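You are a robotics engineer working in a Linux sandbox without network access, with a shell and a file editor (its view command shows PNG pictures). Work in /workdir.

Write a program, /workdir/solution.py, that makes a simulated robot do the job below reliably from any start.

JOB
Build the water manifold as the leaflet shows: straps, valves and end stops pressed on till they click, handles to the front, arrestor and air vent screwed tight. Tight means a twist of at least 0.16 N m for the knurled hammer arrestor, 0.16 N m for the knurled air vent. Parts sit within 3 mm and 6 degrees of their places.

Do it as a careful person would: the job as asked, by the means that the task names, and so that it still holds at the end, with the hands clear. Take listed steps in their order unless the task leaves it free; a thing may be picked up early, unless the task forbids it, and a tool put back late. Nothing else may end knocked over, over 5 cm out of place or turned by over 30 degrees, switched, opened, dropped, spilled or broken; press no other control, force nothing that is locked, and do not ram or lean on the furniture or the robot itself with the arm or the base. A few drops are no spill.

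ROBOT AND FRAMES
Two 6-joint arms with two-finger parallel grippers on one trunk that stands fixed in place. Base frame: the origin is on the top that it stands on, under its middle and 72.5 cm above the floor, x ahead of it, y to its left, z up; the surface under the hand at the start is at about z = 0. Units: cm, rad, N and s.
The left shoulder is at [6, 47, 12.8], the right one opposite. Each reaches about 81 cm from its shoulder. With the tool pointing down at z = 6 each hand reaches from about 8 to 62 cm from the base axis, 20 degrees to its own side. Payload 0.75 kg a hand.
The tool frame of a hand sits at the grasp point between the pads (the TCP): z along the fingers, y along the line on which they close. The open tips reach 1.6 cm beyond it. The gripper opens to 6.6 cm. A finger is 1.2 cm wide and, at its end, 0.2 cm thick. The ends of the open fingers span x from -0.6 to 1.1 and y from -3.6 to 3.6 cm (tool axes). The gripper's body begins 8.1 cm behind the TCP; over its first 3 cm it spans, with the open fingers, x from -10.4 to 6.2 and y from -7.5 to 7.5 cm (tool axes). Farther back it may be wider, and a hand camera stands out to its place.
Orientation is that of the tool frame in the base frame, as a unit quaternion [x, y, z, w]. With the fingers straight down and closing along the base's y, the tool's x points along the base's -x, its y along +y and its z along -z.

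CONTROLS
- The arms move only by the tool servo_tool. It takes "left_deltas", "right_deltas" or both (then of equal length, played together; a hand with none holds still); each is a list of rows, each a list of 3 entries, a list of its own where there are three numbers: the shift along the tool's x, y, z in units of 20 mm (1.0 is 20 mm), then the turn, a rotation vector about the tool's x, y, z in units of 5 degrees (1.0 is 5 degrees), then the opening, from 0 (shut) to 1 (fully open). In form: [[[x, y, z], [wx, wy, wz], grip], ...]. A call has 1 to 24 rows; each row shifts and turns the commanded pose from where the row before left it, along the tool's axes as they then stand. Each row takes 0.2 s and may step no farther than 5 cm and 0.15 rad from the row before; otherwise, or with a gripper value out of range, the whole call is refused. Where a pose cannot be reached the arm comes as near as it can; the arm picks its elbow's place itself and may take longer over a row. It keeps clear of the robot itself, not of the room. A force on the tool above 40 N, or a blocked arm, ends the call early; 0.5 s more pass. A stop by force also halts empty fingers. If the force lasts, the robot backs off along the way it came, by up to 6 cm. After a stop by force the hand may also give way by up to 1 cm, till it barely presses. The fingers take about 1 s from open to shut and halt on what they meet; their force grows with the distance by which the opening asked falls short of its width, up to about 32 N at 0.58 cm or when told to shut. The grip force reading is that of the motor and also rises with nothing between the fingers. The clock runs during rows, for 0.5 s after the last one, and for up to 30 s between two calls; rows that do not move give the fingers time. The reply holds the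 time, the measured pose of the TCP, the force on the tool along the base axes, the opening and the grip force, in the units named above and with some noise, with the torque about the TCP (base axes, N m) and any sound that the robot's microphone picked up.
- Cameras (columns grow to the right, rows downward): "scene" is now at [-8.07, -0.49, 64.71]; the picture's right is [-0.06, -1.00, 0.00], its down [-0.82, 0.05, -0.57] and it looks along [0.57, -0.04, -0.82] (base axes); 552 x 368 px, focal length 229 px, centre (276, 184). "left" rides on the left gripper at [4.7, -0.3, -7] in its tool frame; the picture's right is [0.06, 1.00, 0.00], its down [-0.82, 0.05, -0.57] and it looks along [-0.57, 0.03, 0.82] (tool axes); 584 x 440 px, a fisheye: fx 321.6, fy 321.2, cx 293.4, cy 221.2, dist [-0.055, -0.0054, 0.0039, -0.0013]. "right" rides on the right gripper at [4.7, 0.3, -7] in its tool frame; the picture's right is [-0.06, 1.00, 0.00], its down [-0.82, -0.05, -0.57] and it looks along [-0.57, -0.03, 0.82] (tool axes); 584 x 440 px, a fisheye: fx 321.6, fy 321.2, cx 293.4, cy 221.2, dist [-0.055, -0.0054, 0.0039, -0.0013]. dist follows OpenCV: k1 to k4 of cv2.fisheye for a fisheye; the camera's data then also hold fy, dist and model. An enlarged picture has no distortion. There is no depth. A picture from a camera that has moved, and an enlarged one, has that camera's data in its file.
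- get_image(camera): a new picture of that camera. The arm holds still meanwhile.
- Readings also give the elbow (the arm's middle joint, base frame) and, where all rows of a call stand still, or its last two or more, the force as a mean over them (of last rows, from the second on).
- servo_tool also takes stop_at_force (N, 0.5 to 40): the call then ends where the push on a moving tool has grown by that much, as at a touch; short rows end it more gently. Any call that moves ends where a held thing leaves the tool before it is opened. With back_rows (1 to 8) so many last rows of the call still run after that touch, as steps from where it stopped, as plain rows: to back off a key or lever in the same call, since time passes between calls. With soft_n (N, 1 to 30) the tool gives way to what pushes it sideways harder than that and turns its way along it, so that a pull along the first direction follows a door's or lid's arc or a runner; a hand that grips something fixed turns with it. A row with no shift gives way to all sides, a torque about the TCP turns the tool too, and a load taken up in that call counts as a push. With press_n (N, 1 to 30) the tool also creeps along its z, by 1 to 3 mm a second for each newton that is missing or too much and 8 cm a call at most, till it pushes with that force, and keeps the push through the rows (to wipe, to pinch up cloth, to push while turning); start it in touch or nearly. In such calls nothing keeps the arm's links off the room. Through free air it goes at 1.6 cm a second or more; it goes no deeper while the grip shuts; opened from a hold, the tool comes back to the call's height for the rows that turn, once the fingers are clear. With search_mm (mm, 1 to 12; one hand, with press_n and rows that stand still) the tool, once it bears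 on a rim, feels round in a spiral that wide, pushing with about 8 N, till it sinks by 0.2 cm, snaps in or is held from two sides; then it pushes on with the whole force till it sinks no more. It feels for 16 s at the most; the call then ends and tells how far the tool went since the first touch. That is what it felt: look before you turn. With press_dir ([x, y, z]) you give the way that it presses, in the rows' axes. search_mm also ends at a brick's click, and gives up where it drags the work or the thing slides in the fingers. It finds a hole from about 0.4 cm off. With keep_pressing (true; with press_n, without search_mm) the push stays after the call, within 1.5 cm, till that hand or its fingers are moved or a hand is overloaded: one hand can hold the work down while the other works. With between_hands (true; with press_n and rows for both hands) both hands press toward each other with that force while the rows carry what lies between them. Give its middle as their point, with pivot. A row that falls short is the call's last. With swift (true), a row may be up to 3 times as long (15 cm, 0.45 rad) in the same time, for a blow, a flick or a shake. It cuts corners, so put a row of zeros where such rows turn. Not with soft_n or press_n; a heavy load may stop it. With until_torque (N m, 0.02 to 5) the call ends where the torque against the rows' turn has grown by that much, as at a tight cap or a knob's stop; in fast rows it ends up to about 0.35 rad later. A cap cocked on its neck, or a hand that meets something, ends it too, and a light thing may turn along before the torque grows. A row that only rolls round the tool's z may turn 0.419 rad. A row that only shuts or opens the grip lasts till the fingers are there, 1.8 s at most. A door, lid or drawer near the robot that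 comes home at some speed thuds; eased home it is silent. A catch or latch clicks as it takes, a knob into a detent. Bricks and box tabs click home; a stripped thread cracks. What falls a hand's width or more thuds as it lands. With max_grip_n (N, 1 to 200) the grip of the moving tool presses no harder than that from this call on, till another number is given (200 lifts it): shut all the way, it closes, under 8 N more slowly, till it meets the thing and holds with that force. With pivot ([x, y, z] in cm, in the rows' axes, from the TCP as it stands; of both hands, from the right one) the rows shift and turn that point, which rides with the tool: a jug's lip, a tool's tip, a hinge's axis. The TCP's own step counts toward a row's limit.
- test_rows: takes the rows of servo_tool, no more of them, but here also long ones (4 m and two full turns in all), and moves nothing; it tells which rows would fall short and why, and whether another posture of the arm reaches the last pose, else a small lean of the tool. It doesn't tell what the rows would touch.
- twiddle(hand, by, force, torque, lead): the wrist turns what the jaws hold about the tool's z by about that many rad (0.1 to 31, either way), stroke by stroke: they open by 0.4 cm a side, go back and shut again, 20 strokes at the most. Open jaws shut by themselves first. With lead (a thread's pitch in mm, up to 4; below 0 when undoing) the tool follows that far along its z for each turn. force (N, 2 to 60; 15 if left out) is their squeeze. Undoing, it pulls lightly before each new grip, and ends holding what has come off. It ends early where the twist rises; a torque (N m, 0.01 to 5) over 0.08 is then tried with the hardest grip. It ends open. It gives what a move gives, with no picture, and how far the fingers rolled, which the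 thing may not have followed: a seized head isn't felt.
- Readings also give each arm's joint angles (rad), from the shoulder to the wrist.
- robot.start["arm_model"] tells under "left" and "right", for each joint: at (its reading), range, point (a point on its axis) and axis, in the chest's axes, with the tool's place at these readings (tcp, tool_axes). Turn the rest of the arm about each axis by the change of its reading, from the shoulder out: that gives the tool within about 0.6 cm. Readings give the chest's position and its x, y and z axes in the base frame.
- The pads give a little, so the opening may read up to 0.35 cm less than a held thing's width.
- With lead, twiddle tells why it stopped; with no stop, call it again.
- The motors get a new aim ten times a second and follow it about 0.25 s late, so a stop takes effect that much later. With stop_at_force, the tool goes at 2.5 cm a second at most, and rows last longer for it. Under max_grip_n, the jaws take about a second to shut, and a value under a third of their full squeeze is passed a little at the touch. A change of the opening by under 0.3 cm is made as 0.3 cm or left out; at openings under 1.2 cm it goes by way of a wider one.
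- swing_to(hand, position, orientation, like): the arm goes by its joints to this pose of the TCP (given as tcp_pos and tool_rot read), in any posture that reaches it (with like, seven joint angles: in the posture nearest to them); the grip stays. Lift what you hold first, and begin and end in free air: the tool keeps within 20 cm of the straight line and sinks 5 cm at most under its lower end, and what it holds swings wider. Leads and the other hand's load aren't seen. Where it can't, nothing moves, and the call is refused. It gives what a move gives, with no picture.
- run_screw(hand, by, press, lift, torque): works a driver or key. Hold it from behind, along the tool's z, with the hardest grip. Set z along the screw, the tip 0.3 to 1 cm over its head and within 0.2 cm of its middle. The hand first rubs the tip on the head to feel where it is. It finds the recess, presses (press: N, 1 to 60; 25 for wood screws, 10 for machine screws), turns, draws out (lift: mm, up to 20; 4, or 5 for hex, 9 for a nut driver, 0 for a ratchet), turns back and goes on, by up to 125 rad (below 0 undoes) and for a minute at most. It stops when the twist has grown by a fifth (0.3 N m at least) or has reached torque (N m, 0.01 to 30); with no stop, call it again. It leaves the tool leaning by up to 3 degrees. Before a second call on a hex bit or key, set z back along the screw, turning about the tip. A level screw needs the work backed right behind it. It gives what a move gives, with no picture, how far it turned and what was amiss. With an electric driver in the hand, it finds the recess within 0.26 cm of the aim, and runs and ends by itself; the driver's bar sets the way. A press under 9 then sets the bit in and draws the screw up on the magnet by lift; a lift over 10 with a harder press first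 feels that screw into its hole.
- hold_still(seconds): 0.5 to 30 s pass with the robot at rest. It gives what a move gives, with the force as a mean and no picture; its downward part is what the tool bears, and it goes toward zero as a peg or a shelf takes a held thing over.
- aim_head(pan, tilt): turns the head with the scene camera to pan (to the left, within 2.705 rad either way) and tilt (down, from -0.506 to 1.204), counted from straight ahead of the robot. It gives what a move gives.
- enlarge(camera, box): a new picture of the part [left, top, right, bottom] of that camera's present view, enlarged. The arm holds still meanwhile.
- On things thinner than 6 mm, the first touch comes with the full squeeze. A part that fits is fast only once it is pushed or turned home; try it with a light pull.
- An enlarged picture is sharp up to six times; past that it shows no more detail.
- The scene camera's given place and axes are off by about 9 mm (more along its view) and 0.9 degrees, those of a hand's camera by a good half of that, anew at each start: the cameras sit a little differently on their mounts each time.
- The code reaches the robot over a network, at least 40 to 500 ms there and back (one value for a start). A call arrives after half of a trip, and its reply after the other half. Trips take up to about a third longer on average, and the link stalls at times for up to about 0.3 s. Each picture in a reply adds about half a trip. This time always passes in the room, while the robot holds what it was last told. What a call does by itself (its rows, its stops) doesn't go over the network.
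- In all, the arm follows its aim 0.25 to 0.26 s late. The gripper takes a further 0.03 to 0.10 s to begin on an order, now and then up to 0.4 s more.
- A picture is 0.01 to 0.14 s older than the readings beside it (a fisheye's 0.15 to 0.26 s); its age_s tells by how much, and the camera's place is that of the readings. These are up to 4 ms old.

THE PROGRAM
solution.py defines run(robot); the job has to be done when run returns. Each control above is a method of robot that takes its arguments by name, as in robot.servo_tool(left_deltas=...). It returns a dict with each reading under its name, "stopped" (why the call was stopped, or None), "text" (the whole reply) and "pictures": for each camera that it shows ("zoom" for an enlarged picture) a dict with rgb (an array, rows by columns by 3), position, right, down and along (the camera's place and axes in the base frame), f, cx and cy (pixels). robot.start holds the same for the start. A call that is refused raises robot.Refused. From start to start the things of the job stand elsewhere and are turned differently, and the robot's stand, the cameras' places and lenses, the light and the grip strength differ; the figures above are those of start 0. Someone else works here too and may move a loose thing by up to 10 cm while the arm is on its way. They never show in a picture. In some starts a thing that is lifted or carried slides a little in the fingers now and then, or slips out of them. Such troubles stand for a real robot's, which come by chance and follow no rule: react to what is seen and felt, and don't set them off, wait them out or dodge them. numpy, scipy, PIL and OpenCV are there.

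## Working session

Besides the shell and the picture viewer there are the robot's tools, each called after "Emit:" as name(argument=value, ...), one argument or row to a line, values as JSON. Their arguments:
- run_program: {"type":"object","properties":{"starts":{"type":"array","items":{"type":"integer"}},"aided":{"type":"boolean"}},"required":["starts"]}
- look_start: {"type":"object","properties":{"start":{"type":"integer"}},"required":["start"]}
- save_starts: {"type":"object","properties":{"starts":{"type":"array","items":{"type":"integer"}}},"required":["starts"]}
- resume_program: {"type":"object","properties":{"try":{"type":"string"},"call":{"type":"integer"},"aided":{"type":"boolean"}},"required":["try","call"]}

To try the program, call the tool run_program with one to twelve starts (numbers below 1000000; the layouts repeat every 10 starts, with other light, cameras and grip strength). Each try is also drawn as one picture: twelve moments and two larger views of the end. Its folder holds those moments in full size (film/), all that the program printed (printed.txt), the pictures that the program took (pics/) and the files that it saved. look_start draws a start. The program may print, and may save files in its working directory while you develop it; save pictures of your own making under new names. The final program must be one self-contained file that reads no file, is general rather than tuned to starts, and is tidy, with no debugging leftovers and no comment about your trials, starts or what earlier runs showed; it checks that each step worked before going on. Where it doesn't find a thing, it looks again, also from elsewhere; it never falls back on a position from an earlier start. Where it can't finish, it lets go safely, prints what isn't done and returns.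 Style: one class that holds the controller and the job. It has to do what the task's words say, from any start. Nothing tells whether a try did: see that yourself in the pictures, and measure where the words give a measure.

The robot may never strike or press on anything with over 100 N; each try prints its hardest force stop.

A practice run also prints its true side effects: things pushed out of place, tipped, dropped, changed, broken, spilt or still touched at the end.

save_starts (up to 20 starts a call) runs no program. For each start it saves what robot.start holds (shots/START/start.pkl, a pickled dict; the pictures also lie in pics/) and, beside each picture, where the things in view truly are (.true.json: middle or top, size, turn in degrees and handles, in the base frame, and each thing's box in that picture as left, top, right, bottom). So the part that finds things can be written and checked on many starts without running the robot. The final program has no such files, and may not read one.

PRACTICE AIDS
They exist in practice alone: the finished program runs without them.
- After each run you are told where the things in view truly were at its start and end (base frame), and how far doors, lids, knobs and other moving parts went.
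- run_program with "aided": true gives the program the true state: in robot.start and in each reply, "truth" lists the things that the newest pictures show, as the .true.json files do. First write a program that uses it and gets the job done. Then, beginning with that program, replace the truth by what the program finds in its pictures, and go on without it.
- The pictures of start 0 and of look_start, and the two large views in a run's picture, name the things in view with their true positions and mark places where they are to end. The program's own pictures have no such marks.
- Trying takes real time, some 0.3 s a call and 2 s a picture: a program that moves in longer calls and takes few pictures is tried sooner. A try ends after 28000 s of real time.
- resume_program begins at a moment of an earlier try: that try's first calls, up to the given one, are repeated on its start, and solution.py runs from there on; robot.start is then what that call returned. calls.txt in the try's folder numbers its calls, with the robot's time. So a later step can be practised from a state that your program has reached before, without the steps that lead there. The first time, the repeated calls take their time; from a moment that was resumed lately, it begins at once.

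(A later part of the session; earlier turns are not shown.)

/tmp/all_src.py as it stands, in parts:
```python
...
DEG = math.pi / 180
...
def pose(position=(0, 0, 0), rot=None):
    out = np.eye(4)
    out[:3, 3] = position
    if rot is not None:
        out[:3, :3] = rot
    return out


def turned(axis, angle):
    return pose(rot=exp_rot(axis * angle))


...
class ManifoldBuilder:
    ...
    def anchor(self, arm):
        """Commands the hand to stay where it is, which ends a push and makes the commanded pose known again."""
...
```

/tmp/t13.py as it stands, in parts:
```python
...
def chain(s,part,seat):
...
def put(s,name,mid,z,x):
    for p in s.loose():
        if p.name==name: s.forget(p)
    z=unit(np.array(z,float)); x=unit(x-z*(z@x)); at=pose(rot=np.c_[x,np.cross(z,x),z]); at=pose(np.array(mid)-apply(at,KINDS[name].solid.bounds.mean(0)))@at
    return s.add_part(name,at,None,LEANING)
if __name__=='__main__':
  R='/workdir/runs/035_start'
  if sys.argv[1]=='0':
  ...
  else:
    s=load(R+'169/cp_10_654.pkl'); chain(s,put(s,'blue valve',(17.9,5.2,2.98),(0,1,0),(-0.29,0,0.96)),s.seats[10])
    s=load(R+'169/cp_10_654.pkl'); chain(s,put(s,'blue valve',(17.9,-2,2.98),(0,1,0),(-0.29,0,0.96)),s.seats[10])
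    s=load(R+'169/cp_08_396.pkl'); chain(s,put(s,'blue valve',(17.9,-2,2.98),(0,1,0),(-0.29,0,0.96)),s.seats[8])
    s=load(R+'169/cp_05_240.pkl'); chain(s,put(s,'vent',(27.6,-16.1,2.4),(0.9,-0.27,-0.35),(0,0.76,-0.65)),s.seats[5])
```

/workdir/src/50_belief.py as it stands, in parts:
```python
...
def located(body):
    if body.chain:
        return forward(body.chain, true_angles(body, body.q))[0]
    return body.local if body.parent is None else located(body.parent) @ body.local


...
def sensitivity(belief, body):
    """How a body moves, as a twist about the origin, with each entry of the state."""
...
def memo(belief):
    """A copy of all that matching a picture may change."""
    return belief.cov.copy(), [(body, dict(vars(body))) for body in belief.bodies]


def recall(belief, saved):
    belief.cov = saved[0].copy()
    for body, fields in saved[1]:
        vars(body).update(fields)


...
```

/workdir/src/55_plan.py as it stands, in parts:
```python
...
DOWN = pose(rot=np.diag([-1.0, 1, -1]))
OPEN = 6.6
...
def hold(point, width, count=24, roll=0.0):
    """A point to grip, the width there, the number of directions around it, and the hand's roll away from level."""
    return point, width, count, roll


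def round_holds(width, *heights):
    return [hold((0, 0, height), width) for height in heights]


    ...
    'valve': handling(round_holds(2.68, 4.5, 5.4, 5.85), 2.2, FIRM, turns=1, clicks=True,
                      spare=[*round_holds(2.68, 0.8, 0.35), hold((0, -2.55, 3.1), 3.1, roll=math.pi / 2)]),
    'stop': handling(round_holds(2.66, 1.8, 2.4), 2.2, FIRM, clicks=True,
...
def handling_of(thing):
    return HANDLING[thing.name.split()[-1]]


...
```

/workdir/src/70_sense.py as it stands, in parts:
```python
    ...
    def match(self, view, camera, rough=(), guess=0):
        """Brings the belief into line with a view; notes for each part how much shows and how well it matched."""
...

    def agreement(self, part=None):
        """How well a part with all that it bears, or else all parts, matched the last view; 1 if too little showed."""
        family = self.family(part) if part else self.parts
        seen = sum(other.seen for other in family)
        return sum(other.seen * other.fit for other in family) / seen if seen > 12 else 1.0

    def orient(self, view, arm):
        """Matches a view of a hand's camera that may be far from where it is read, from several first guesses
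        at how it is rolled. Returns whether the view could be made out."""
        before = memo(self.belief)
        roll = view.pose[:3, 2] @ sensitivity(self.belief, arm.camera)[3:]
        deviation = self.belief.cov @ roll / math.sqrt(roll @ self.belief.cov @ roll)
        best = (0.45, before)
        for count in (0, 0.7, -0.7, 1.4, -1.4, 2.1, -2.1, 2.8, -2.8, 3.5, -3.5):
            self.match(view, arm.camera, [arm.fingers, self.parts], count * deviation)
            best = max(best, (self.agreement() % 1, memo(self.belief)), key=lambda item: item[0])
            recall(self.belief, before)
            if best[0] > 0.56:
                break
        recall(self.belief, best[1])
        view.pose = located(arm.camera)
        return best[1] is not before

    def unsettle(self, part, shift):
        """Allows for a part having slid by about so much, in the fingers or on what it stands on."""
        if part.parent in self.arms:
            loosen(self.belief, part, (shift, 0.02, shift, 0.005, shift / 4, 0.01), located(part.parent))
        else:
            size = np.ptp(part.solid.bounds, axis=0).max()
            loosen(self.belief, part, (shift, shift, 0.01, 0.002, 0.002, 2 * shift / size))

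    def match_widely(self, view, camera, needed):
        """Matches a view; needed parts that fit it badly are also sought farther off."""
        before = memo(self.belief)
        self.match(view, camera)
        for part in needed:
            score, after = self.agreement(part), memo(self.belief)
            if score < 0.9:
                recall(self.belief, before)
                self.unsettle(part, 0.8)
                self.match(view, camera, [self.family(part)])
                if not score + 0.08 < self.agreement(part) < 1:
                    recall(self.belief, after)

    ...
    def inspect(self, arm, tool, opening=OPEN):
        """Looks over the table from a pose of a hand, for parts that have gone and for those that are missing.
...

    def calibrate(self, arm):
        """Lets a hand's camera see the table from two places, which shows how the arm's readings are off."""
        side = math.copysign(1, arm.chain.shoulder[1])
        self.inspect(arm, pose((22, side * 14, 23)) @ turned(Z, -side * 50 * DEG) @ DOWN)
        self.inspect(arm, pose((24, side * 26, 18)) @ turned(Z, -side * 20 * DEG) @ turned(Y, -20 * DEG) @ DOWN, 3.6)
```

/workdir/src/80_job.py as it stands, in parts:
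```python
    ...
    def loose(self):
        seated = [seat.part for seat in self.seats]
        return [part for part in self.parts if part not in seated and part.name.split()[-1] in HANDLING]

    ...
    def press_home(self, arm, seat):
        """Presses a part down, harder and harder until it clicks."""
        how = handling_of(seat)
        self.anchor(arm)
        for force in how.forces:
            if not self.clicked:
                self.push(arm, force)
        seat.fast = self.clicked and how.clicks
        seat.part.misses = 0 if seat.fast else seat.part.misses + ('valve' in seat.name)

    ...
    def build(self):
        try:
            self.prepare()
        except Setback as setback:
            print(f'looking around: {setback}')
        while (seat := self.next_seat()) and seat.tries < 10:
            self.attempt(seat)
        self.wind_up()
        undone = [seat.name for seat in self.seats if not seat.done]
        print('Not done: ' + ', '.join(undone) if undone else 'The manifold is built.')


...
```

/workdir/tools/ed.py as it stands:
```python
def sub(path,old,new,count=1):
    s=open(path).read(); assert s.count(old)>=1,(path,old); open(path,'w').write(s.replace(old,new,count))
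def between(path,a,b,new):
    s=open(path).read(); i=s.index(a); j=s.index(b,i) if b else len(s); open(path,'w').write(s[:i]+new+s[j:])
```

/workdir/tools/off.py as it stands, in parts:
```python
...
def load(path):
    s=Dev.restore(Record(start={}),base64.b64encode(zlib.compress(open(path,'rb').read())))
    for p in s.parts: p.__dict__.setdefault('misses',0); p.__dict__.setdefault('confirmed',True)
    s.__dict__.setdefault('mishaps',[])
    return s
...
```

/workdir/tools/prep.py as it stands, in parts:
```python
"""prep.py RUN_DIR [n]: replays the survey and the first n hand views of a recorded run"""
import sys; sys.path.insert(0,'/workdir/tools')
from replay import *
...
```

```bash
cd /workdir && for k in 182 183 184 186 188; do echo == $k; grep -E "FILL|SETBACK|PICK|PUT|TURN|INSPECT|forget|found|left the tool|in hand|failed" runs/038_start$k/log.txt | grep -v " 1[01]s\] " | awk '/left the tool/{print p2; print p1; print; n=6; next} n>0{print; n--} {p2=p1; p1=$0}' | cut -c1-170; done
```

```text
== 182
[242 443s] FILL 7 blue valve
[242 443s] PICK blue valve [30.91 26.55 3.10] left cost 1.80 tilt 30 h (0, 0, 5.85) w 2.68 gap 1.8 hid 0  to [31.13 -10.14 5.54]
[253 480s]   > servo_tool stopped in row 6 (left hand): the held thing left the tool; the commanded pose is now the measured one  
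[254 481s] SETBACK the arm was stopped on its way
[254 481s]   forget blue valve [30.78 26.69 6.97] 188/0.71
[262 487s]   found blue valve [31.47 26.55 3.10] up 1.0 yaw -47
[262 487s]   forget blue valve [31.46 26.56 3.10] 44/0.78
[262 487s] INSPECT [31.46 26.56 3.10] left 3
[269 510s]   found blue valve [31.50 26.57 3.10] up 1.0 yaw -45
[373 729s]   in hand [-0.04 -0.03 0.10 -0.43 -0.47 -0.40] w 2.54 grip 33.5
[373 729s] PUT DOWN blue valve
[374 732s]   > servo_tool stopped in row 6 (left hand): the held thing left the tool; the commanded pose is now the measured one  
[375 732s] SETBACK the arm was stopped on its way
[375 732s]   forget blue valve [18.29 30.47 7.49] 86/0.55
[383 741s]   found blue valve [13.80 32.70 1.18] up 0.0 yaw -4
[383 741s]   forget blue valve [13.81 32.71 1.18] 45/0.77
[383 741s] INSPECT [13.81 32.71 1.18] left 3
[391 771s]   found blue valve [13.84 32.70 1.12] up 0.0 yaw 2
[399 802s]   in hand [0.00 0.02 0.08 -0.55 0.49 1.57] w 2.61 grip 32.9
[399 802s] PUT DOWN blue valve
[400 808s]   > servo_tool stopped in row 23 (left hand): the held thing left the tool; the commanded pose is now the measured one  
[401 809s] SETBACK the arm was stopped on its way
[401 809s]   forget blue valve [13.81 29.65 7.29] 167/0.60
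[410 820s]   found blue valve [20.42 35.91 1.18] up 0.0 yaw -38
[410 820s]   forget blue valve [20.44 35.93 1.18] 49/0.75
[410 820s] INSPECT [20.44 35.93 1.18] left 3
[417 844s]   found blue valve [20.44 35.86 1.31] up 0.0 yaw -37
[465 932s] FILL 11 red valve
[465 932s] PICK red valve [14.60 -24.55 3.09] right cost 1.11 tilt -10 h (0, 0, 4.5) w 2.68 gap 1.8 hid 0  to [22.53 5.95 5.55]
[474 955s]   > servo_tool stopped in row 6 (right hand): the held thing left the tool; the commanded pose is now the measured one  
[475 956s] SETBACK the arm was stopped on its way
[475 956s]   forget red valve [14.53 -24.52 7.10] 181/0.69
[483 962s]   found red valve [15.77 -25.15 3.10] up 1.0 yaw -46
[483 962s]   forget red valve [15.78 -25.14 3.10] 59/0.85
[483 962s] INSPECT [15.78 -25.14 3.10] right 3
[491 994s]   found red valve [15.80 -25.16 3.10] up 1.0 yaw -45
== 183
[392 694s] PICK red valve [7.68 -22.65 3.10] right cost 1.17 tilt 20 h (0, 0, 4.5) w 2.68 gap 1.8 hid 1  to [22.84 5.87 5.57]
[401 716s]   in hand [0.06 0.08 0.02 -2.28 1.18 -0.26] w 2.58 grip 33.1
[402 719s]   > servo_tool stopped in row 6 (right hand): the held thing left the tool; the commanded pose is now the measured one  
[403 720s] SETBACK the arm was stopped on its way
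[403 720s]   forget red valve [12.95 -9.88 11.45] 131/0.65
[412 730s]   found red valve [16.56 -11.84 1.18] up 0.0 yaw 0
[412 730s]   forget red valve [16.55 -11.81 1.18] 56/0.56
[412 730s] INSPECT [16.55 -11.81 1.18] right 3
[419 753s]   found red valve [16.60 -11.71 1.39] up -0.0 yaw -177
== 184
[426 804s] PICK red valve [11.95 -16.07 3.09] right cost 1.51 tilt 20 h (0, 0, 5.4) w 2.68 gap 1.8 hid 1  to [22.61 6.63 5.50]
[435 828s]   in hand [-0.03 -0.03 0.03 -0.65 0.04 0.40] w 2.6 grip 32.4
[436 832s]   > servo_tool stopped in row 7 (right hand): the held thing left the tool; the commanded pose is now the measured one  
[437 832s] SETBACK the arm was stopped on its way
[437 832s]   forget red valve [17.58 -1.48 12.70] 128/0.48
[445 841s]   found red valve [16.09 4.69 1.98] up 0.0 yaw 112
[445 841s]   forget red valve [16.09 4.69 1.98] 42/0.59
[445 841s] INSPECT [16.09 4.69 1.98] left 3
[451 860s]   found red valve [16.63 5.44 2.22] up 0.5 yaw 151
[604 1217s]   in hand [-0.11 -0.03 -0.08 1.05 -0.13 0.11] w 2.55 grip 33.6
[604 1217s] PUT DOWN red valve
[605 1223s]   > servo_tool stopped in row 23 (left hand): the held thing left the tool; the commanded pose is now the measured one  
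[606 1224s] SETBACK the arm was stopped on its way
[606 1224s]   forget red valve [26.02 32.63 6.30] 105/0.68
[614 1229s]   found red valve [16.91 30.20 1.18] up 0.0 yaw 165
[614 1229s]   forget red valve [16.91 30.20 1.18] 55/0.77
[614 1229s] INSPECT [16.91 30.20 1.18] left 3
[622 1259s]   found red valve [16.91 30.18 1.18] up 0.0 yaw 165
[716 1461s]   in hand [-0.02 0.01 -0.15 -1.34 -0.10 -0.26] w 2.58 grip 33.3
[716 1461s] PUT DOWN red valve
[718 1468s]   > servo_tool stopped in row 1 (left hand): the held thing left the tool; the commanded pose is now the measured one  
[719 1469s] SETBACK the arm was stopped on its way
[719 1469s]   forget red valve [23.49 20.30 7.76] 114/0.56
[727 1476s]   found red valve [26.44 16.82 1.18] up 0.0 yaw -148
[727 1476s]   forget red valve [26.43 16.84 1.18] 44/0.62
[727 1476s] INSPECT [26.43 16.84 1.18] left 3
[735 1504s]   found red valve [26.48 16.83 1.18] up 0.0 yaw -148
== 186
[62 146s] FILL 2 red bar
[62 146s] PICK red bar [40.61 -7.65 2.35] right cost 0.12 tilt -0 h (0, 0, 2.1) w 2.56 gap 1.8 hid 0  to [22.86 -5.44 2.99]
[69 160s]   > servo_tool stopped in row 6 (right hand): the held thing left the tool; the commanded pose is now the measured one  
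[70 161s] SETBACK the arm was stopped on its way
[70 161s]   forget red bar [40.28 -7.92 5.93] 350/0.71
[78 168s]   found red bar [40.14 -8.01 2.36] up 1.0 yaw -93
[78 168s]   forget red bar [40.13 -8.02 2.36] 197/0.74
[78 168s] INSPECT [40.13 -8.02 2.36] right 3
[85 194s]   found red bar [40.16 -8.02 2.36] up 1.0 yaw -93
[152 331s] PICK vent [38.90 -35.88 3.58] right cost 0.01 tilt -0 h (0, 0, 4.6) w 3.56 gap 1.8 hid 0  to [22.55 -16.17 5.66]
[160 348s]   in hand [0.02 0.02 -0.20 -0.47 0.29 0.08] w 3.46 grip 32.4
[161 352s]   > servo_tool stopped in row 8 (right hand): the held thing left the tool; the commanded pose is now the measured one heard: thud thud
[162 353s] SETBACK the arm was stopped on its way
[162 353s]   forget vent [33.52 -26.00 17.16] 148/0.71
[170 359s]   forget end stop [27.23 -28.04 1.48] 15/0.32
[170 359s]   found vent [30.12 -29.24 1.80] up 0.0 yaw 102
[170 359s]   found end stop [26.75 -28.06 1.48] up 1.0 yaw 0
[170 359s]   forget vent [30.13 -29.24 1.80] 45/0.72
[457 1024s]   in hand [2.00 0.66 1.25 5.45 -17.38 0.35] w 2.26 grip 0.1
[457 1024s] PUT DOWN blue valve
[458 1026s]   > servo_tool stopped in row 1 (left hand): the held thing left the tool; the commanded pose is now the measured one  
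[459 1027s] SETBACK the arm was stopped on its way
[459 1027s]   forget blue valve [19.04 24.80 1.99] 125/0.30
[467 1036s]   found blue valve [19.75 25.49 1.18] up 0.0 yaw 145
[467 1036s]   forget blue valve [19.74 25.49 1.18] 50/0.69
[467 1036s] INSPECT [19.74 25.49 1.18] left 3
[474 1064s]   found blue valve [19.75 25.50 1.18] up 0.0 yaw 144
== 188
[54 124s] PICK red bar [40.30 -5.90 2.35] right cost 0.13 tilt -0 h (0, 0, 2.1) w 2.56 gap 1.8 hid 0  to [22.94 -4.32 2.98]
[63 139s]   in hand [-0.03 0.00 0.11 0.11 0.56 -0.27] w 2.56 grip 33.4
[64 143s]   > servo_tool stopped in row 4 (right hand): the held thing left the tool; the commanded pose is now the measured one  
[65 144s] SETBACK the arm was stopped on its way
[65 144s]   forget red bar [38.93 -5.42 14.14] 285/0.69
[73 151s]   found red bar [39.65 -5.93 2.36] up 1.0 yaw -88
[73 151s]   forget red bar [39.65 -5.93 2.36] 197/0.74
[73 151s] INSPECT [39.65 -5.93 2.36] right 3
[79 174s]   found red bar [39.67 -5.95 2.36] up 1.0 yaw -88
[472 1004s] FILL 12 red valve
[472 1004s] PICK red valve [11.64 -16.58 3.09] right cost 0.93 tilt -20 h (0, 0, 4.5) w 2.68 gap 1.8 hid 0  to [22.95 0.89 5.57]
[480 1022s]   > servo_tool stopped in row 6 (right hand): the held thing left the tool; the commanded pose is now the measured one  
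[481 1024s] SETBACK the arm was stopped on its way
[481 1024s]   forget red valve [11.75 -16.59 7.22] 179/0.64
[489 1031s]   found red valve [12.82 -16.95 3.10] up 1.0 yaw -106
[489 1031s]   forget red valve [12.83 -16.95 3.10] 55/0.84
[489 1031s] INSPECT [12.83 -16.95 3.10] right 3
[496 1057s]   found red valve [12.87 -16.98 3.10] up 1.0 yaw -106
```

```bash
cd /workdir && for d in runs/02[5-9]_* runs/03[0-4]_* runs/038_*; do [ -f $d/log.txt ] && echo "$(basename $d) picks $(grep -c PICK $d/log.txt) left $(grep -cE 'left the tool|has left the fingers' $d/log.txt) slid $(grep -c 'slid \[' $d/log.txt) done $(grep -c DONE $d/log.txt)"; done | column -c 200
```

```text
bash: column: command not found
```

```bash
cd /workdir && grep -vE "settled|  look|handle sd" runs/038_start183/log.txt | awk '/FILL 11/{f=1} /FILL 13/{f=0} f' | cut -c1-190
```

```text
[392 694s] FILL 11 red valve
[392 694s] PICK red valve [7.68 -22.65 3.10] right cost 1.17 tilt 20 h (0, 0, 4.5) w 2.68 gap 1.8 hid 1  to [22.84 5.87 5.57]
[401 716s]   in hand [0.06 0.08 0.02 -2.28 1.18 -0.26] w 2.58 grip 33.1
[402 719s]   > servo_tool stopped in row 6 (right hand): the held thing left the tool; the commanded pose is now the measured one  
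[403 720s] SETBACK the arm was stopped on its way
[403 720s]   forget red valve [12.95 -9.88 11.45] 131/0.65
[412 730s]   found red valve [16.56 -11.84 1.18] up 0.0 yaw 0
[412 730s] SURVEY 5s missing [] poor 
[412 730s]   forget red valve [16.55 -11.81 1.18] 56/0.56
[412 730s] INSPECT [16.55 -11.81 1.18] right 3
[419 753s]   found red valve [16.60 -11.71 1.39] up -0.0 yaw -177
[419 753s]   around 10s missing []
[419 753s] FILL 11 red valve
[419 753s] PICK red valve [18.22 -35.66 3.10] right cost 1.83 tilt 10 h (0, 0, 5.85) w 2.68 gap 1.8 hid 0  to [22.82 5.83 5.58]
[426 779s]   in hand [0.06 -0.06 -0.08 1.10 -0.07 0.69] w 2.61 grip 33.1
[432 792s]   press 10  went [-0.25 0.13 -2.23 1.04 -0.38 0.53] over 0.03 F [1.9, 3.5, 4.4] w 2.61
[434 794s]   push 22 went [-0.07 -0.09 -0.11 -0.32 0.21 -0.02] F [-0.1, 0.2, 19.1] T [0.09, -0.12, 0.03] w 2.61 q [1.26 0.57 1.09 0.01 1.30 0.22]
[435 796s]   > servo_tool  heard: snap snap
[435 796s]   push 26 went [0.03 0.01 -0.33 -0.02 -0.00 0.00] F [1.2, 3.0, 20.5] T [0.16, -0.12, 0.03] w 2.61 q [1.26 0.57 1.09 0.01 1.29 0.22]
[441 804s] DONE red valve misfit 0.05 [-0.00 -0.01 -0.04 -0.19 0.04 0.07] 61/0.74
[441 804s] FILL 12 red valve
[441 804s] PICK red valve [16.58 -11.72 1.62] right cost 6.24 tilt 90 h (0, 0, 0.35) w 2.68 gap 0.9 hid 0  to [10.26 -27.02 1.34]
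[450 831s]   in hand [-0.03 0.00 -0.00 -0.61 0.26 -0.14] w 2.61 grip 33.2
[450 831s] PUT DOWN red valve
[455 840s]   > servo_tool  right hand out of reach, approached as far as the arm can: row 1 (row 1: the arm would meet the robot's body; short by 0.4 cm and 0.017 rad) 
[456 841s] SETBACK the arm was stopped on its way
[463 846s] SURVEY 2s missing [] poor red_valve:31/0.46
[463 846s] FILL 12 red valve
[463 846s] PUT DOWN red valve
[476 867s]   press 3  went [0.01 0.01 -0.56 0.09 -0.13 -0.08] over -4.5 F [-0.9, 0.9, 5.5] w 2.58
[480 871s] SETBACK the red valve did not go on
[487 878s] SURVEY 2s missing [] poor 
[487 878s] FILL 12 red valve
[487 878s] PICK red valve [16.52 -11.62 1.43] right cost 5.87 tilt -90 h (0, 0, 0.35) w 2.68 gap 0.9 hid 1  to [35.89 -33.31 1.33]
[494 905s]   in hand [-0.23 0.05 -0.06 -0.06 0.62 -0.28] w 2.61 grip 33.5
[494 905s] PUT DOWN red valve
[504 920s]   press 3  went [0.02 0.04 -0.48 0.01 0.02 0.03] over -4.34 F [-1.2, -1.5, 8.3] w 2.58
[508 925s] PICK red valve [35.45 -36.54 1.45] right cost 2.46 tilt 50 h (0, 0, 5.85) w 2.68 gap 1.8 hid 0  to [35.00 -36.00 0.00]
[517 947s]   in hand [0.15 -0.04 0.07 0.32 1.17 -0.08] w 2.55 grip 33.2
[517 947s] PUT DOWN red valve
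[525 965s]   press 3  went [-0.01 0.04 -0.50 0.09 -0.07 -0.16] over -5.73 F [-1.1, -0.6, 5.0] w 2.55
[529 969s] PICK red valve [34.55 -36.51 3.09] right cost 0.32 tilt -0 h (0, 0, 4.5) w 2.68 gap 1.8 hid 0  to [22.81 0.42 5.60]
[536 982s]   in hand [0.06 -0.09 -0.02 0.32 0.48 0.12] w 2.61 grip 33.2
[546 1000s]   press 10  went [0.04 0.08 -2.35 0.36 -0.23 0.17] over -0.1 F [-0.2, -2.6, 12.4] w 2.61
[548 1003s]   push 22 went [-0.01 0.01 -0.10 -0.06 -0.02 -0.07] F [0.1, -0.7, 21.9] T [-0.05, -0.06, 0.04] w 2.61 q [1.20 0.52 1.24 0.07 1.37 0.68]
[549 1005s]   push 26 went [-0.00 -0.00 -0.16 -0.23 0.08 -0.00] F [-2.7, -2.9, 24.0] T [0.04, -0.15, 0.06] w 2.58 q [1.20 0.52 1.23 0.07 1.37 0.68]
[550 1007s]   push 29 went [0.00 -0.01 -0.07 -0.15 0.05 -0.00] F [-0.3, 0.6, 26.2] T [-0.05, -0.07, 0.13] w 2.58 q [1.20 0.52 1.23 0.07 1.38 0.68]
[551 1009s]   push 31 went [-0.02 0.00 -0.11 -0.02 0.02 0.02] F [1.2, -0.2, 27.3] T [-0.08, -0.13, 0.07] w 2.58 q [1.20 0.52 1.24 0.07 1.37 0.68]
[552 1011s]   push 31 went [-0.02 0.01 -0.16 -0.09 0.09 -0.01] F [-0.5, -1.9, 30.6] T [0.01, -0.08, 0.12] w 2.58 q [1.20 0.53 1.24 0.07 1.37 0.68]
[556 1015s] SETBACK the red valve is not home
[563 1022s] SURVEY 3s missing [] poor 
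[563 1022s] FILL 12 red valve
[572 1041s]   push 22 went [-0.01 -0.04 -0.39 -0.36 0.11 0.01] F [-1.0, -2.1, 20.8] T [0.16, -0.11, 0.01] w 2.58 q [1.20 0.54 1.20 0.08 1.41 1.21]
[573 1043s]   push 26 went [0.00 0.01 -0.01 -0.02 0.03 -0.01] F [-1.0, -1.0, 26.3] T [-0.08, -0.09, 0.0] w 2.58 q [1.20 0.54 1.20 0.08 1.41 1.21]
[574 1045s]   push 29 went [-0.01 -0.00 -0.16 0.03 -0.00 0.01] F [0.1, 1.6, 26.9] T [0.0, -0.05, 0.04] w 2.58 q [1.20 0.54 1.21 0.08 1.40 1.21]
[575 1047s]   push 31 went [-0.02 -0.00 -0.39 -0.25 0.20 -0.04] F [0.9, 1.5, 26.9] T [-0.01, -0.07, -0.01] w 2.58 q [1.20 0.55 1.21 0.08 1.40 1.21]
[576 1049s]   push 31 went [0.01 0.01 -0.12 -0.09 0.03 -0.01] F [-0.7, -0.7, 31.8] T [0.08, -0.11, 0.06] w 2.58 q [1.20 0.55 1.21 0.08 1.40 1.21]
[580 1053s] SETBACK the red valve is not home
[587 1060s] SURVEY 2s missing [] poor 
[587 1060s] FILL 12 red valve
[587 1060s] TURN OVER red valve
[587 1060s] PICK red valve [22.13 0.37 8.70] left cost 0.81 tilt -10 h (0, 0, 4.5) w 2.68 gap 1.8 hid 0  to [14.00 18.00 0.00]
[595 1094s]   in hand [-0.03 -0.10 0.02 0.22 0.53 -0.17] w 2.61 grip 32.3
[595 1094s] PUT DOWN red valve
[602 1105s]   press 3  went [0.07 -0.10 -0.32 -0.24 -0.19 0.13] over -5.59 F [0.7, 2.6, 10.3] w 2.61
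[606 1110s] PICK red valve [13.59 17.64 3.10] left cost 1.16 tilt -50 h (0, 0, 4.5) w 2.68 gap 1.8 hid 0  to [14.00 27.10 2.63]
[613 1149s]   in hand [-0.03 -0.18 -0.25 -0.23 0.28 0.65] w 2.55 grip 33.2
[613 1149s] PUT DOWN red valve
[620 1161s]   press 3  went [-0.02 0.01 -0.27 0.05 0.03 -0.01] over -2.85 F [-0.2, -1.8, 6.6] w 2.55
[624 1165s] PICK red valve [13.89 24.03 1.98] left cost 2.76 tilt -50 h (0, 0, 4.5) w 2.68 gap 1.8 hid 0  to [14.00 24.00 0.00]
[634 1190s]   in hand [-0.00 -0.03 -0.09 -0.36 -0.22 0.45] w 2.55 grip 33.0
[634 1190s] PUT DOWN red valve
[642 1202s]   press 3  went [-0.02 -0.03 -0.42 -0.11 0.12 -0.02] over -5.52 F [1.4, -1.0, 6.6] w 2.58
[646 1207s] PICK red valve [13.47 24.42 3.10] left cost 0.85 tilt -20 h (0, 0, 4.5) w 2.68 gap 1.8 hid 0  to [22.80 0.44 5.57]
[653 1217s]   in hand [0.01 0.08 0.07 0.23 0.53 0.86] w 2.58 grip 32.9
[665 1236s]   press 10  went [-0.07 0.08 -2.34 -0.24 0.22 0.09] over 0.1 F [1.8, -1.6, 9.7] w 2.58
[667 1238s]   > servo_tool  heard: snap snap
[667 1238s]   push 22 went [0.03 -0.03 -0.12 -0.12 0.01 0.00] F [0.0, 0.9, 22.3] T [0.03, 0.06, -0.06] w 2.58 q [-1.14 0.69 0.98 -0.22 1.65 -0.89]
[671 1243s] DONE red valve misfit 0.12 [0.01 -0.01 0.09 -0.15 0.43 0.18] 40/0.80
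```

```bash
cd /workdir && for d in runs/02[5-9]_* runs/03[0-4]_* runs/038_*; do [ -f $d/log.txt ] && echo -n "$(basename $d | sed s/_start/:/) p$(grep -c PICK $d/log.txt) L$(grep -cE 'left the tool|has left the fingers' $d/log.txt) s$(grep -c 'slid \[' $d/log.txt) d$(grep -c DONE $d/log.txt) | "; done; echo; grep -vE "settled|  look|handle sd|in hand|SURVEY|around|INSPECT" runs/038_start184/log.txt | awk '/FILL 11/{f=1} /FILL 13/{f=0} f' | cut -c1-150
```

```text
027:7 p6 L2 s2 d0 | 028:100 p0 L0 s0 d0 | 028:101 p0 L0 s0 d0 | 028:102 p0 L0 s0 d0 | 028:103 p0 L0 s0 d0 | 028:104 p0 L0 s0 d0 | 028:105 p0 L0 s0 d0 | 028:106 p0 L0 s0 d0 | 028:108 p0 L0 s0 d0 | 028:109 p0 L0 s0 d0 | 028:7 p0 L0 s0 d0 | 029:110 p32 L0 s1 d12 | 029:115 p20 L0 s0 d20 | 030:121 p16 L0 s1 d9 | 030:122 p11 L0 s2 d9 | 030:123 p11 L1 s0 d8 | 030:124 p12 L0 s0 d9 | 030:126 p11 L0 s1 d9 | 030:127 p23 L0 s0 d20 | 030:128 p11 L0 s0 d9 | 030:129 p8 L0 s1 d1 | 031:7 p0 L0 s0 d0 | 032:131 p10 L3 s0 d5 | 032:132 p4 L0 s0 d3 | 032:137 p7 L2 s2 d5 | 032:139 p6 L5 s0 d5 | 033:141 p27 L0 s3 d20 | 033:142 p10 L0 s0 d9 | 033:147 p21 L0 s0 d20 | 033:149 p11 L0 s1 d9 | 034:150 p16 L1 s1 d11 | 034:152 p22 L0 s2 d20 | 034:153 p23 L0 s3 d20 | 034:154 p23 L0 s2 d20 | 034:155 p20 L0 s1 d20 | 034:156 p22 L0 s2 d9 | 034:158 p22 L0 s1 d20 | 034:159 p75 L0 s0 d13 | 038:180 p21 L0 s2 d20 | 038:181 p23 L0 s0 d20 | 038:182 p27 L4 s2 d20 | 038:183 p31 L1 s2 d20 | 038:184 p33 L3 s2 d20 | 038:185 p21 L0 s1 d20 | 038:186 p28 L3 s7 d20 | 038:187 p13 L0 s0 d1 | 038:188 p24 L2 s1 d20 | 038:189 p24 L0 s0 d20 | 
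[426 804s] FILL 11 red valve
[426 804s] PICK red valve [11.95 -16.07 3.09] right cost 1.51 tilt 20 h (0, 0, 5.4) w 2.68 gap 1.8 hid 1  to [22.61 6.63 5.50]
[436 832s]   > servo_tool stopped in row 7 (right hand): the held thing left the tool; the commanded pose is now the measured one  
[437 832s] SETBACK the arm was stopped on its way
[437 832s]   forget red valve [17.58 -1.48 12.70] 128/0.48
[445 841s]   found red valve [16.09 4.69 1.98] up 0.0 yaw 112
[445 841s]   forget red valve [16.09 4.69 1.98] 42/0.59
[451 860s]   found red valve [16.63 5.44 2.22] up 0.5 yaw 151
[451 860s] FILL 11 red valve
[451 860s] PICK red valve [11.43 -30.07 3.10] right cost 1.84 tilt 10 h (0, 0, 5.85) w 2.68 gap 1.8 hid 0  to [22.61 6.64 5.53]
[470 918s]   press 10  went [-0.14 0.11 -2.01 1.21 -0.45 0.14] over 0.1 F [0.4, 4.2, 6.4] w 2.55
[472 921s]   > servo_tool  heard: snap snap
[472 921s]   push 22 went [-0.03 0.07 -0.28 -0.24 0.06 0.06] F [0.4, 1.2, 21.0] T [0.14, -0.03, 0.0] w 2.58 q [1.26 0.60 1.04 -0.00 1.32 -0.10]
[478 928s] DONE red valve misfit 0.07 [-0.01 -0.01 -0.02 0.30 -0.01 0.72] 75/0.77
[478 928s] FILL 12 red valve
[478 928s] PICK red valve [16.66 5.49 2.23] left cost 4.77 tilt 60 h (0, 0, 5.4) w 2.68 gap 1.8 hid 1  to [14.00 18.00 0.00]
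[486 959s] PUT DOWN red valve
[494 978s]   press 3  went [0.02 -0.04 -0.29 -0.11 0.15 -0.10] over -5.5 F [-1.3, 3.4, 4.6] w 2.6
[498 982s] PICK red valve [13.69 17.31 3.10] left cost 0.71 tilt -10 h (0, 0, 4.5) w 2.68 gap 1.8 hid 0  to [22.61 1.24 5.55]
[514 1017s]   press 10  went [0.07 0.09 -1.45 -0.86 -0.79 0.02] over 0.9 F [1.5, 0.3, 2.3] w 2.58
[516 1020s]   push 22 went [-0.00 0.09 -0.98 0.66 0.05 0.06] F [1.7, -6.2, 18.6] T [0.15, -0.06, 0.01] w 2.58 q [-1.14 0.58 1.15 -0.23 1.51 -0.89]
[517 1022s]   push 26 went [-0.05 -0.01 -0.46 0.01 0.12 0.12] F [1.1, -4.3, 24.1] T [0.13, -0.01, 0.05] w 2.58 q [-1.14 0.58 1.16 -0.23 1.49 -0.89]
[518 1024s]   push 29 went [0.00 -0.01 -0.65 0.18 0.05 0.23] F [0.9, -4.5, 24.3] T [0.13, -0.01, -0.01] w 2.6 q [-1.14 0.59 1.17 -0.23 1.48 -0.89]
[519 1026s]   push 31 went [-0.01 -0.00 -0.67 0.20 0.07 0.10] F [0.6, -1.8, 27.1] T [0.14, -0.02, -0.03] w 2.6 q [-1.14 0.59 1.18 -0.23 1.47 -0.89]
[520 1028s]   push 31 went [-0.11 0.03 -1.35 0.84 0.34 0.03] F [1.9, -5.2, 27.2] T [0.12, 0.01, -0.06] w 2.55 q [-1.14 0.61 1.19 -0.23 1.45 -0.89]
[524 1032s] SETBACK the red valve is not home
[531 1040s] FILL 12 red valve
[544 1066s]   push 22 went [0.03 -0.03 -0.15 -0.06 -0.13 -0.10] F [0.0, -0.8, 23.6] T [0.12, -0.03, 0.0] w 2.55 q [-1.20 0.49 1.25 -0.07 1.38 -1.49]
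[545 1068s]   push 26 went [-0.00 0.00 -0.02 0.02 0.01 -0.00] F [-1.2, -0.7, 31.8] T [0.2, 0.01, 0.02] w 2.55 q [-1.20 0.49 1.25 -0.07 1.38 -1.49]
[546 1070s]   push 29 went [0.01 0.00 -0.00 -0.03 -0.01 0.01] F [-0.8, -1.7, 36.3] T [0.26, 0.01, 0.0] w 2.55 q [-1.20 0.49 1.25 -0.07 1.38 -1.49]
[547 1072s]   push 31 went [0.00 0.00 0.00 0.00 0.00 0.00] F [0.4, -1.9, 33.4] T [0.16, -0.02, 0.02] w 2.55 q [-1.20 0.49 1.25 -0.07 1.38 -1.49]
[548 1074s]   push 31 went [0.00 0.00 0.00 0.00 0.00 0.00] F [-0.3, -1.6, 33.1] T [0.16, -0.02, 0.01] w 2.55 q [-1.20 0.49 1.25 -0.07 1.38 -1.49]
[552 1078s] SETBACK the red valve is not home
[559 1086s] FILL 12 red valve
[559 1086s] TURN OVER red valve
[559 1086s] PICK red valve [21.99 1.25 8.63] left cost 0.93 tilt 10 h (0, 0, 5.4) w 2.68 gap 1.8 hid 0  to [23.00 21.00 0.00]
[566 1122s] PUT DOWN red valve
[573 1135s]   press 3  went [0.05 -0.07 -0.41 -0.25 -0.09 0.11] over -5.62 F [-0.7, 2.3, 9.9] w 2.6
[577 1139s] PICK red valve [22.54 21.27 3.10] left cost 2.04 tilt -50 h (0, 0, 5.85) w 2.68 gap 1.8 hid 0  to [24.45 30.32 1.35]
[584 1170s] PUT DOWN red valve
[592 1186s]   press 3  went [0.02 -0.06 -0.37 -0.23 -0.16 -0.01] over -4.19 F [1.8, 0.8, 5.1] w 2.55
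[596 1190s] PICK red valve [26.51 32.62 1.18] left cost 3.17 tilt -50 h (0, 0, 5.85) w 2.68 gap 1.8 hid 0  to [26.00 33.00 0.00]
[604 1217s] PUT DOWN red valve
[605 1223s]   > servo_tool stopped in row 23 (left hand): the held thing left the tool; the commanded pose is now the measured one  
[606 1224s] SETBACK the arm was stopped on its way
[606 1224s]   forget red valve [26.02 32.63 6.30] 105/0.68
[614 1229s]   found red valve [16.91 30.20 1.18] up 0.0 yaw 165
[614 1229s]   forget red valve [16.91 30.20 1.18] 55/0.77
[622 1259s]   found red valve [16.91 30.18 1.18] up 0.0 yaw 165
[622 1259s] FILL 12 red valve
[622 1259s] PICK red valve [16.91 30.18 1.18] left cost 5.65 tilt 70 h (0, 0, 5.85) w 2.68 gap 1.8 hid 1  to [17.00 30.00 0.00]
[629 1280s] PUT DOWN red valve
[637 1297s]   press 3  went [-0.06 -0.05 -0.35 -0.29 0.36 0.04] over -5.55 F [2.6, 1.2, 5.9] w 2.6
[641 1302s] PICK red valve [17.00 29.27 3.10] left cost 1.07 tilt 10 h (0, 0, 5.4) w 2.68 gap 1.8 hid 0  to [22.60 1.25 5.57]
[658 1340s]   press 10  went [-0.07 -0.06 -2.25 -0.92 -0.38 -0.44] over 0.22 F [1.1, 0.7, 1.1] w 2.6
[660 1342s]   push 22 went [-0.01 -0.00 -0.39 0.36 0.12 -0.02] F [1.0, -4.1, 22.6] T [0.14, -0.05, 0.01] w 2.6 q [-1.25 0.40 1.42 0.05 1.17 -0.78]
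[661 1344s]   push 26 went [-0.12 0.12 -1.04 0.81 0.44 -0.10] F [2.7, -5.5, 22.1] T [-0.05, -0.07, -0.01] w 2.6 q [-1.25 0.41 1.43 0.05 1.16 -0.78]
[662 1346s]   push 29 went [-0.02 -0.03 -0.10 0.02 0.02 -0.04] F [1.0, -2.6, 28.6] T [0.08, 0.1, 0.05] w 2.58 q [-1.25 0.41 1.43 0.05 1.16 -0.78]
[663 1348s]   push 31 went [0.01 0.01 -0.02 0.03 0.00 0.01] F [1.4, -2.6, 32.4] T [0.0, 0.03, 0.03] w 2.58 q [-1.25 0.41 1.43 0.05 1.16 -0.78]
[664 1350s]   push 31 went [0.00 0.00 0.00 0.00 0.00 0.00] F [1.0, -1.7, 32.6] T [-0.03, 0.0, 0.01] w 2.58 q [-1.25 0.41 1.43 0.05 1.16 -0.78]
[668 1355s] SETBACK the red valve is not home
[675 1362s] FILL 12 red valve
[687 1387s]   push 22 went [0.06 0.02 -0.34 -0.36 0.21 -0.29] F [-1.1, 0.9, 21.1] T [0.06, -0.08, -0.08] w 2.6 q [1.09 0.54 1.24 0.35 1.37 -1.60]
[688 1389s]   push 26 went [0.00 0.00 -0.44 -0.37 0.17 -0.04] F [-0.9, -0.7, 23.8] T [0.1, -0.03, -0.06] w 2.58 q [1.09 0.55 1.24 0.35 1.37 -1.60]
[689 1391s]   push 29 went [0.01 0.02 -0.10 -0.02 0.12 -0.14] F [-0.1, -1.2, 29.5] T [0.09, -0.15, -0.05] w 2.58 q [1.09 0.55 1.24 0.35 1.37 -1.60]
[690 1394s]   push 31 went [0.01 0.00 -0.03 0.04 0.09 -0.10] F [-0.1, -1.6, 34.4] T [0.13, -0.15, -0.01] w 2.58 q [1.09 0.55 1.24 0.35 1.37 -1.60]
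[691 1396s]   push 31 went [-0.00 0.00 -0.01 0.01 0.12 -0.05] F [-0.2, -1.9, 35.3] T [0.12, -0.19, 0.02] w 2.58 q [1.09 0.55 1.24 0.35 1.37 -1.60]
[695 1400s] SETBACK the red valve is not home
[703 1409s] FILL 12 red valve
[703 1409s] TURN OVER red valve
[703 1409s] PICK red valve [21.99 1.15 8.64] left cost 1.12 tilt 10 h (0, 0, 4.5) w 2.68 gap 1.8 hid 1  to [23.00 21.00 0.00]
[716 1461s] PUT DOWN red valve
[718 1468s]   > servo_tool stopped in row 1 (left hand): the held thing left the tool; the commanded pose is now the measured one  
[719 1469s] SETBACK the arm was stopped on its way
[719 1469s]   forget red valve [23.49 20.30 7.76] 114/0.56
[727 1476s]   found red valve [26.44 16.82 1.18] up 0.0 yaw -148
[727 1476s]   forget red valve [26.43 16.84 1.18] 44/0.62
[735 1504s]   found red valve [26.48 16.83 1.18] up 0.0 yaw -148
[735 1504s] FILL 12 red valve
[735 1504s] PICK red valve [26.48 16.83 1.18] left cost 4.77 tilt 70 h (0, 0, 5.85) w 2.68 gap 1.8 hid 1  to [26.00 27.00 0.00]
[742 1528s] PUT DOWN red valve
[751 1549s]   press 3  went [0.03 -0.03 -0.39 -0.28 0.11 0.07] over -5.54 F [-2.0, 2.5, 6.6] w 2.6
[755 1554s] PICK red valve [26.37 26.36 3.10] left cost 1.11 tilt -0 h (0, 0, 4.5) w 2.68 gap 1.8 hid 1  to [22.60 1.24 5.57]
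[771 1587s]   press 10  went [0.04 -0.08 -1.97 -0.85 -0.38 -0.00] over 0.03 F [2.3, 0.9, 12.4] w 2.6
[773 1590s]   push 22 went [0.00 0.02 -0.09 0.09 0.03 0.01] F [-0.4, 2.1, 20.8] T [-0.09, -0.1, -0.05] w 2.6 q [-1.19 0.50 1.26 -0.09 1.38 1.39]
[774 1592s]   > servo_tool  heard: snap snap
[774 1592s]   push 26 went [0.05 -0.03 -0.19 0.13 -0.07 -0.02] F [0.5, -1.9, 22.9] T [-0.06, -0.17, 0.01] w 2.58 q [-1.19 0.51 1.26 -0.09 1.37 1.39]
[778 1596s] DONE red valve misfit 0.13 [-0.01 -0.05 -0.06 0.38 0.21 0.03] 101/0.73
```

```bash
cd /workdir && cat > /tmp/p.py <<'EOF'
import sys; sys.path.insert(0,'/workdir/tools')
from ed import *
S='/workdir/src/70_sense.py'; J='/workdir/src/80_job.py'; P='/workdir/src/55_plan.py'
between(S,"    def orient(self, view, arm):","    def unsettle",'''    def orient(self, view, arm):
        """Matches a view of a hand's camera that may be far from where it is read, from several first guesses
        at how it is rolled. Returns whether the view could be made out."""
        before, rough, scores = memo(self.belief), [arm.fingers, self.parts], {}
        roll = view.pose[:3, 2] @ sensitivity(self.belief, arm.camera)[3:]
        deviation = self.belief.cov @ roll / math.sqrt(roll @ self.belief.cov @ roll)
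        for count in (0, 0.7, -0.7, 1.4, -1.4, 2.1, -2.1, 2.8, -2.8, 3.5, -3.5):
            self.match(view, arm.camera, rough, count * deviation)
            scores[count] = self.agreement(default=0 if count else 1)
            if scores[count] > 0.56:
                return True
            recall(self.belief, before)
        best = max(scores, key=scores.get)
        if scores[best] > 0.45:
            self.match(view, arm.camera, rough, best * deviation)
        return scores[best] > 0.45

''')
sub(S,'''    def agreement(self, part=None):
        """How well a part with all that it bears, or else all parts, matched the last view; 1 if too little showed."""''','''    def agreement(self, part=None, default=1.0):
        """How well a part with all that it bears, or else all parts, matched the last view, if enough showed."""''')
sub(S,"if seen > 12 else 1.0","if seen > 12 else default")
sub(S,"if not score + 0.08 < self.agreement(part) < 1:","if self.agreement(part, 0) < score + 0.08:")
between(S,"    def calibrate(self, arm):",None,'''    def calibrate(self, arm):
        """Lets a hand's camera see the table from two places, which shows how the arm's readings are off."""
        side, seen = math.copysign(1, arm.chain.shoulder[1]), 0
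        for x, y, z, yaw, tilt in ((22, 14, 23, 50, 0), (24, 26, 18, 20, 20), (26, 20, 25, 35, 10), (28, 8, 25, 20, 0)):
            tool = pose((x, side * y, z)) @ turned(Z, -side * yaw * DEG) @ turned(Y, -tilt * DEG) @ DOWN
            if seen < 2 and self.inspect(arm, tool, 3.6 if seen else OPEN):
                seen += 1
''')
sub(J,'''        """Presses a part down, harder and harder until it clicks."""
        how = handling_of(seat)
        self.anchor(arm)
        for force in how.forces:
            if not self.clicked:
''','''        """Presses a part down, harder and harder until it clicks or the fingers slide down it."""
        how = handling_of(seat)
        floor = located(arm)[2, 3] - how.entry
        self.anchor(arm)
        for force in how.forces:
            if not self.clicked and located(arm)[2, 3] > floor:
''')
sub(J,"seat.tries < 10","seat.tries < 16")
sub(P,'''                      spare=[*round_holds(2.68, 0.8, 0.35), hold((0, -2.55, 3.1), 3.1, roll=math.pi / 2)]),''','''                      spare=[*round_holds(2.68, 0.8, 0.35), hold((0, -2.55, 3.1), 3.1, roll=math.pi / 2),
                             hold((0, 0, 3.1), 6.2, roll=math.pi / 2)]),''')
EOF
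python3 /tmp/p.py; OMP_NUM_THREADS=1 python3 tools/prep.py runs/038_start187; ls runs/037_start170/cp_1[0-4]*; cat > /tmp/t18.py <<'EOF'
import sys; sys.path.insert(0,'/tmp')
from t13 import *
import glob
if sys.argv[1]=='0':
    f=sorted(glob.glob('/workdir/runs/037_start170/cp_10_*'))[-1]
    s=load(f); v=[p for p in s.loose() if p.name=='blue valve'][0]; print(v.local); chain(s,v,s.seats[10])
else:
    R='/workdir/runs/035_start'
    for cp,k in (('169/cp_10_654.pkl',10),('169/cp_08_396.pkl',8)):
      for y in (5.2,-2):
        s=load(R+cp); chain(s,put(s,'blue valve',(17.9,y,2.98),(0,1,0),(-0.29,0,0.96)),s.seats[k])
EOF
export OMP_NUM_THREADS=1; (timeout 500 python3 /tmp/t18.py 0 > /tmp/o0 & timeout 500 python3 /tmp/t18.py 1; wait; cat /tmp/o0)
```

```text
12 left 0.74 1.2s [-0.19  0.79 -1.01 -0.65 -3.18  2.  ] fingers [(57, np.float64(0.8)), (56, np.float64(0.84))] [0.97 1.   0.85] 1.2107633
14 left 0.69 0.7s [-0.24  1.41 -0.8  -0.71 -3.31  1.88] fingers [(61, np.float64(0.81)), (60, np.float64(0.83))] [0.97 1.   0.85] 1.0455261
17 right 0.72 3.4s [ 1.23  0.83 -0.45 -9.31  0.9  -1.13] fingers [(57, np.float64(0.72)), (59, np.float64(0.83))] [0.97 1.   0.89] 0.98351365
19 right 0.74 0.6s [ 1.71  1.62 -0.17 -9.54  0.88 -0.2 ] fingers [(63, np.float64(0.8)), (63, np.float64(0.83))] [0.97 1.   0.89] 0.9453486
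21 right 0.73 0.4s [ 1.69  1.08 -0.86 -9.1   0.98 -0.36] fingers [(56, np.float64(0.84)), (60, np.float64(0.86))] [0.97 1.   0.89] 1.056156
23 right 0.76 0.4s [ 1.95  0.99 -0.71 -9.1   1.29 -0.05] fingers [(57, np.float64(0.87)), (15, np.float64(0.87))] [0.97 1.   0.89] 0.9492384
runs/037_start170/cp_10_733.pkl
runs/037_start170/cp_10_764.pkl
runs/037_start170/cp_10_779.pkl
runs/037_start170/cp_10_786.pkl
runs/037_start170/cp_11_791.pkl
runs/037_start170/cp_12_812.pkl
runs/037_start170/cp_12_825.pkl
runs/037_start170/cp_12_907.pkl
runs/037_start170/cp_12_934.pkl
runs/037_start170/cp_13_1031.pkl
runs/037_start170/cp_13_1043.pkl
runs/037_start170/cp_14_1097.pkl
runs/037_start170/cp_14_1104.pkl
runs/037_start170/cp_14_1109.pkl
blue valve NONE acc=False 19s
blue valve NONE acc=False 21s
blue valve NONE acc=False 17s
blue valve NONE acc=False 18s
[[-0.99  0.   -0.13 32.49]
 [-0.13 -0.    0.99  6.73]
 [ 0.    1.    0.    2.64]
 [ 0.    0.    0.    1.  ]]
blue valve NONE acc=False 37s
```

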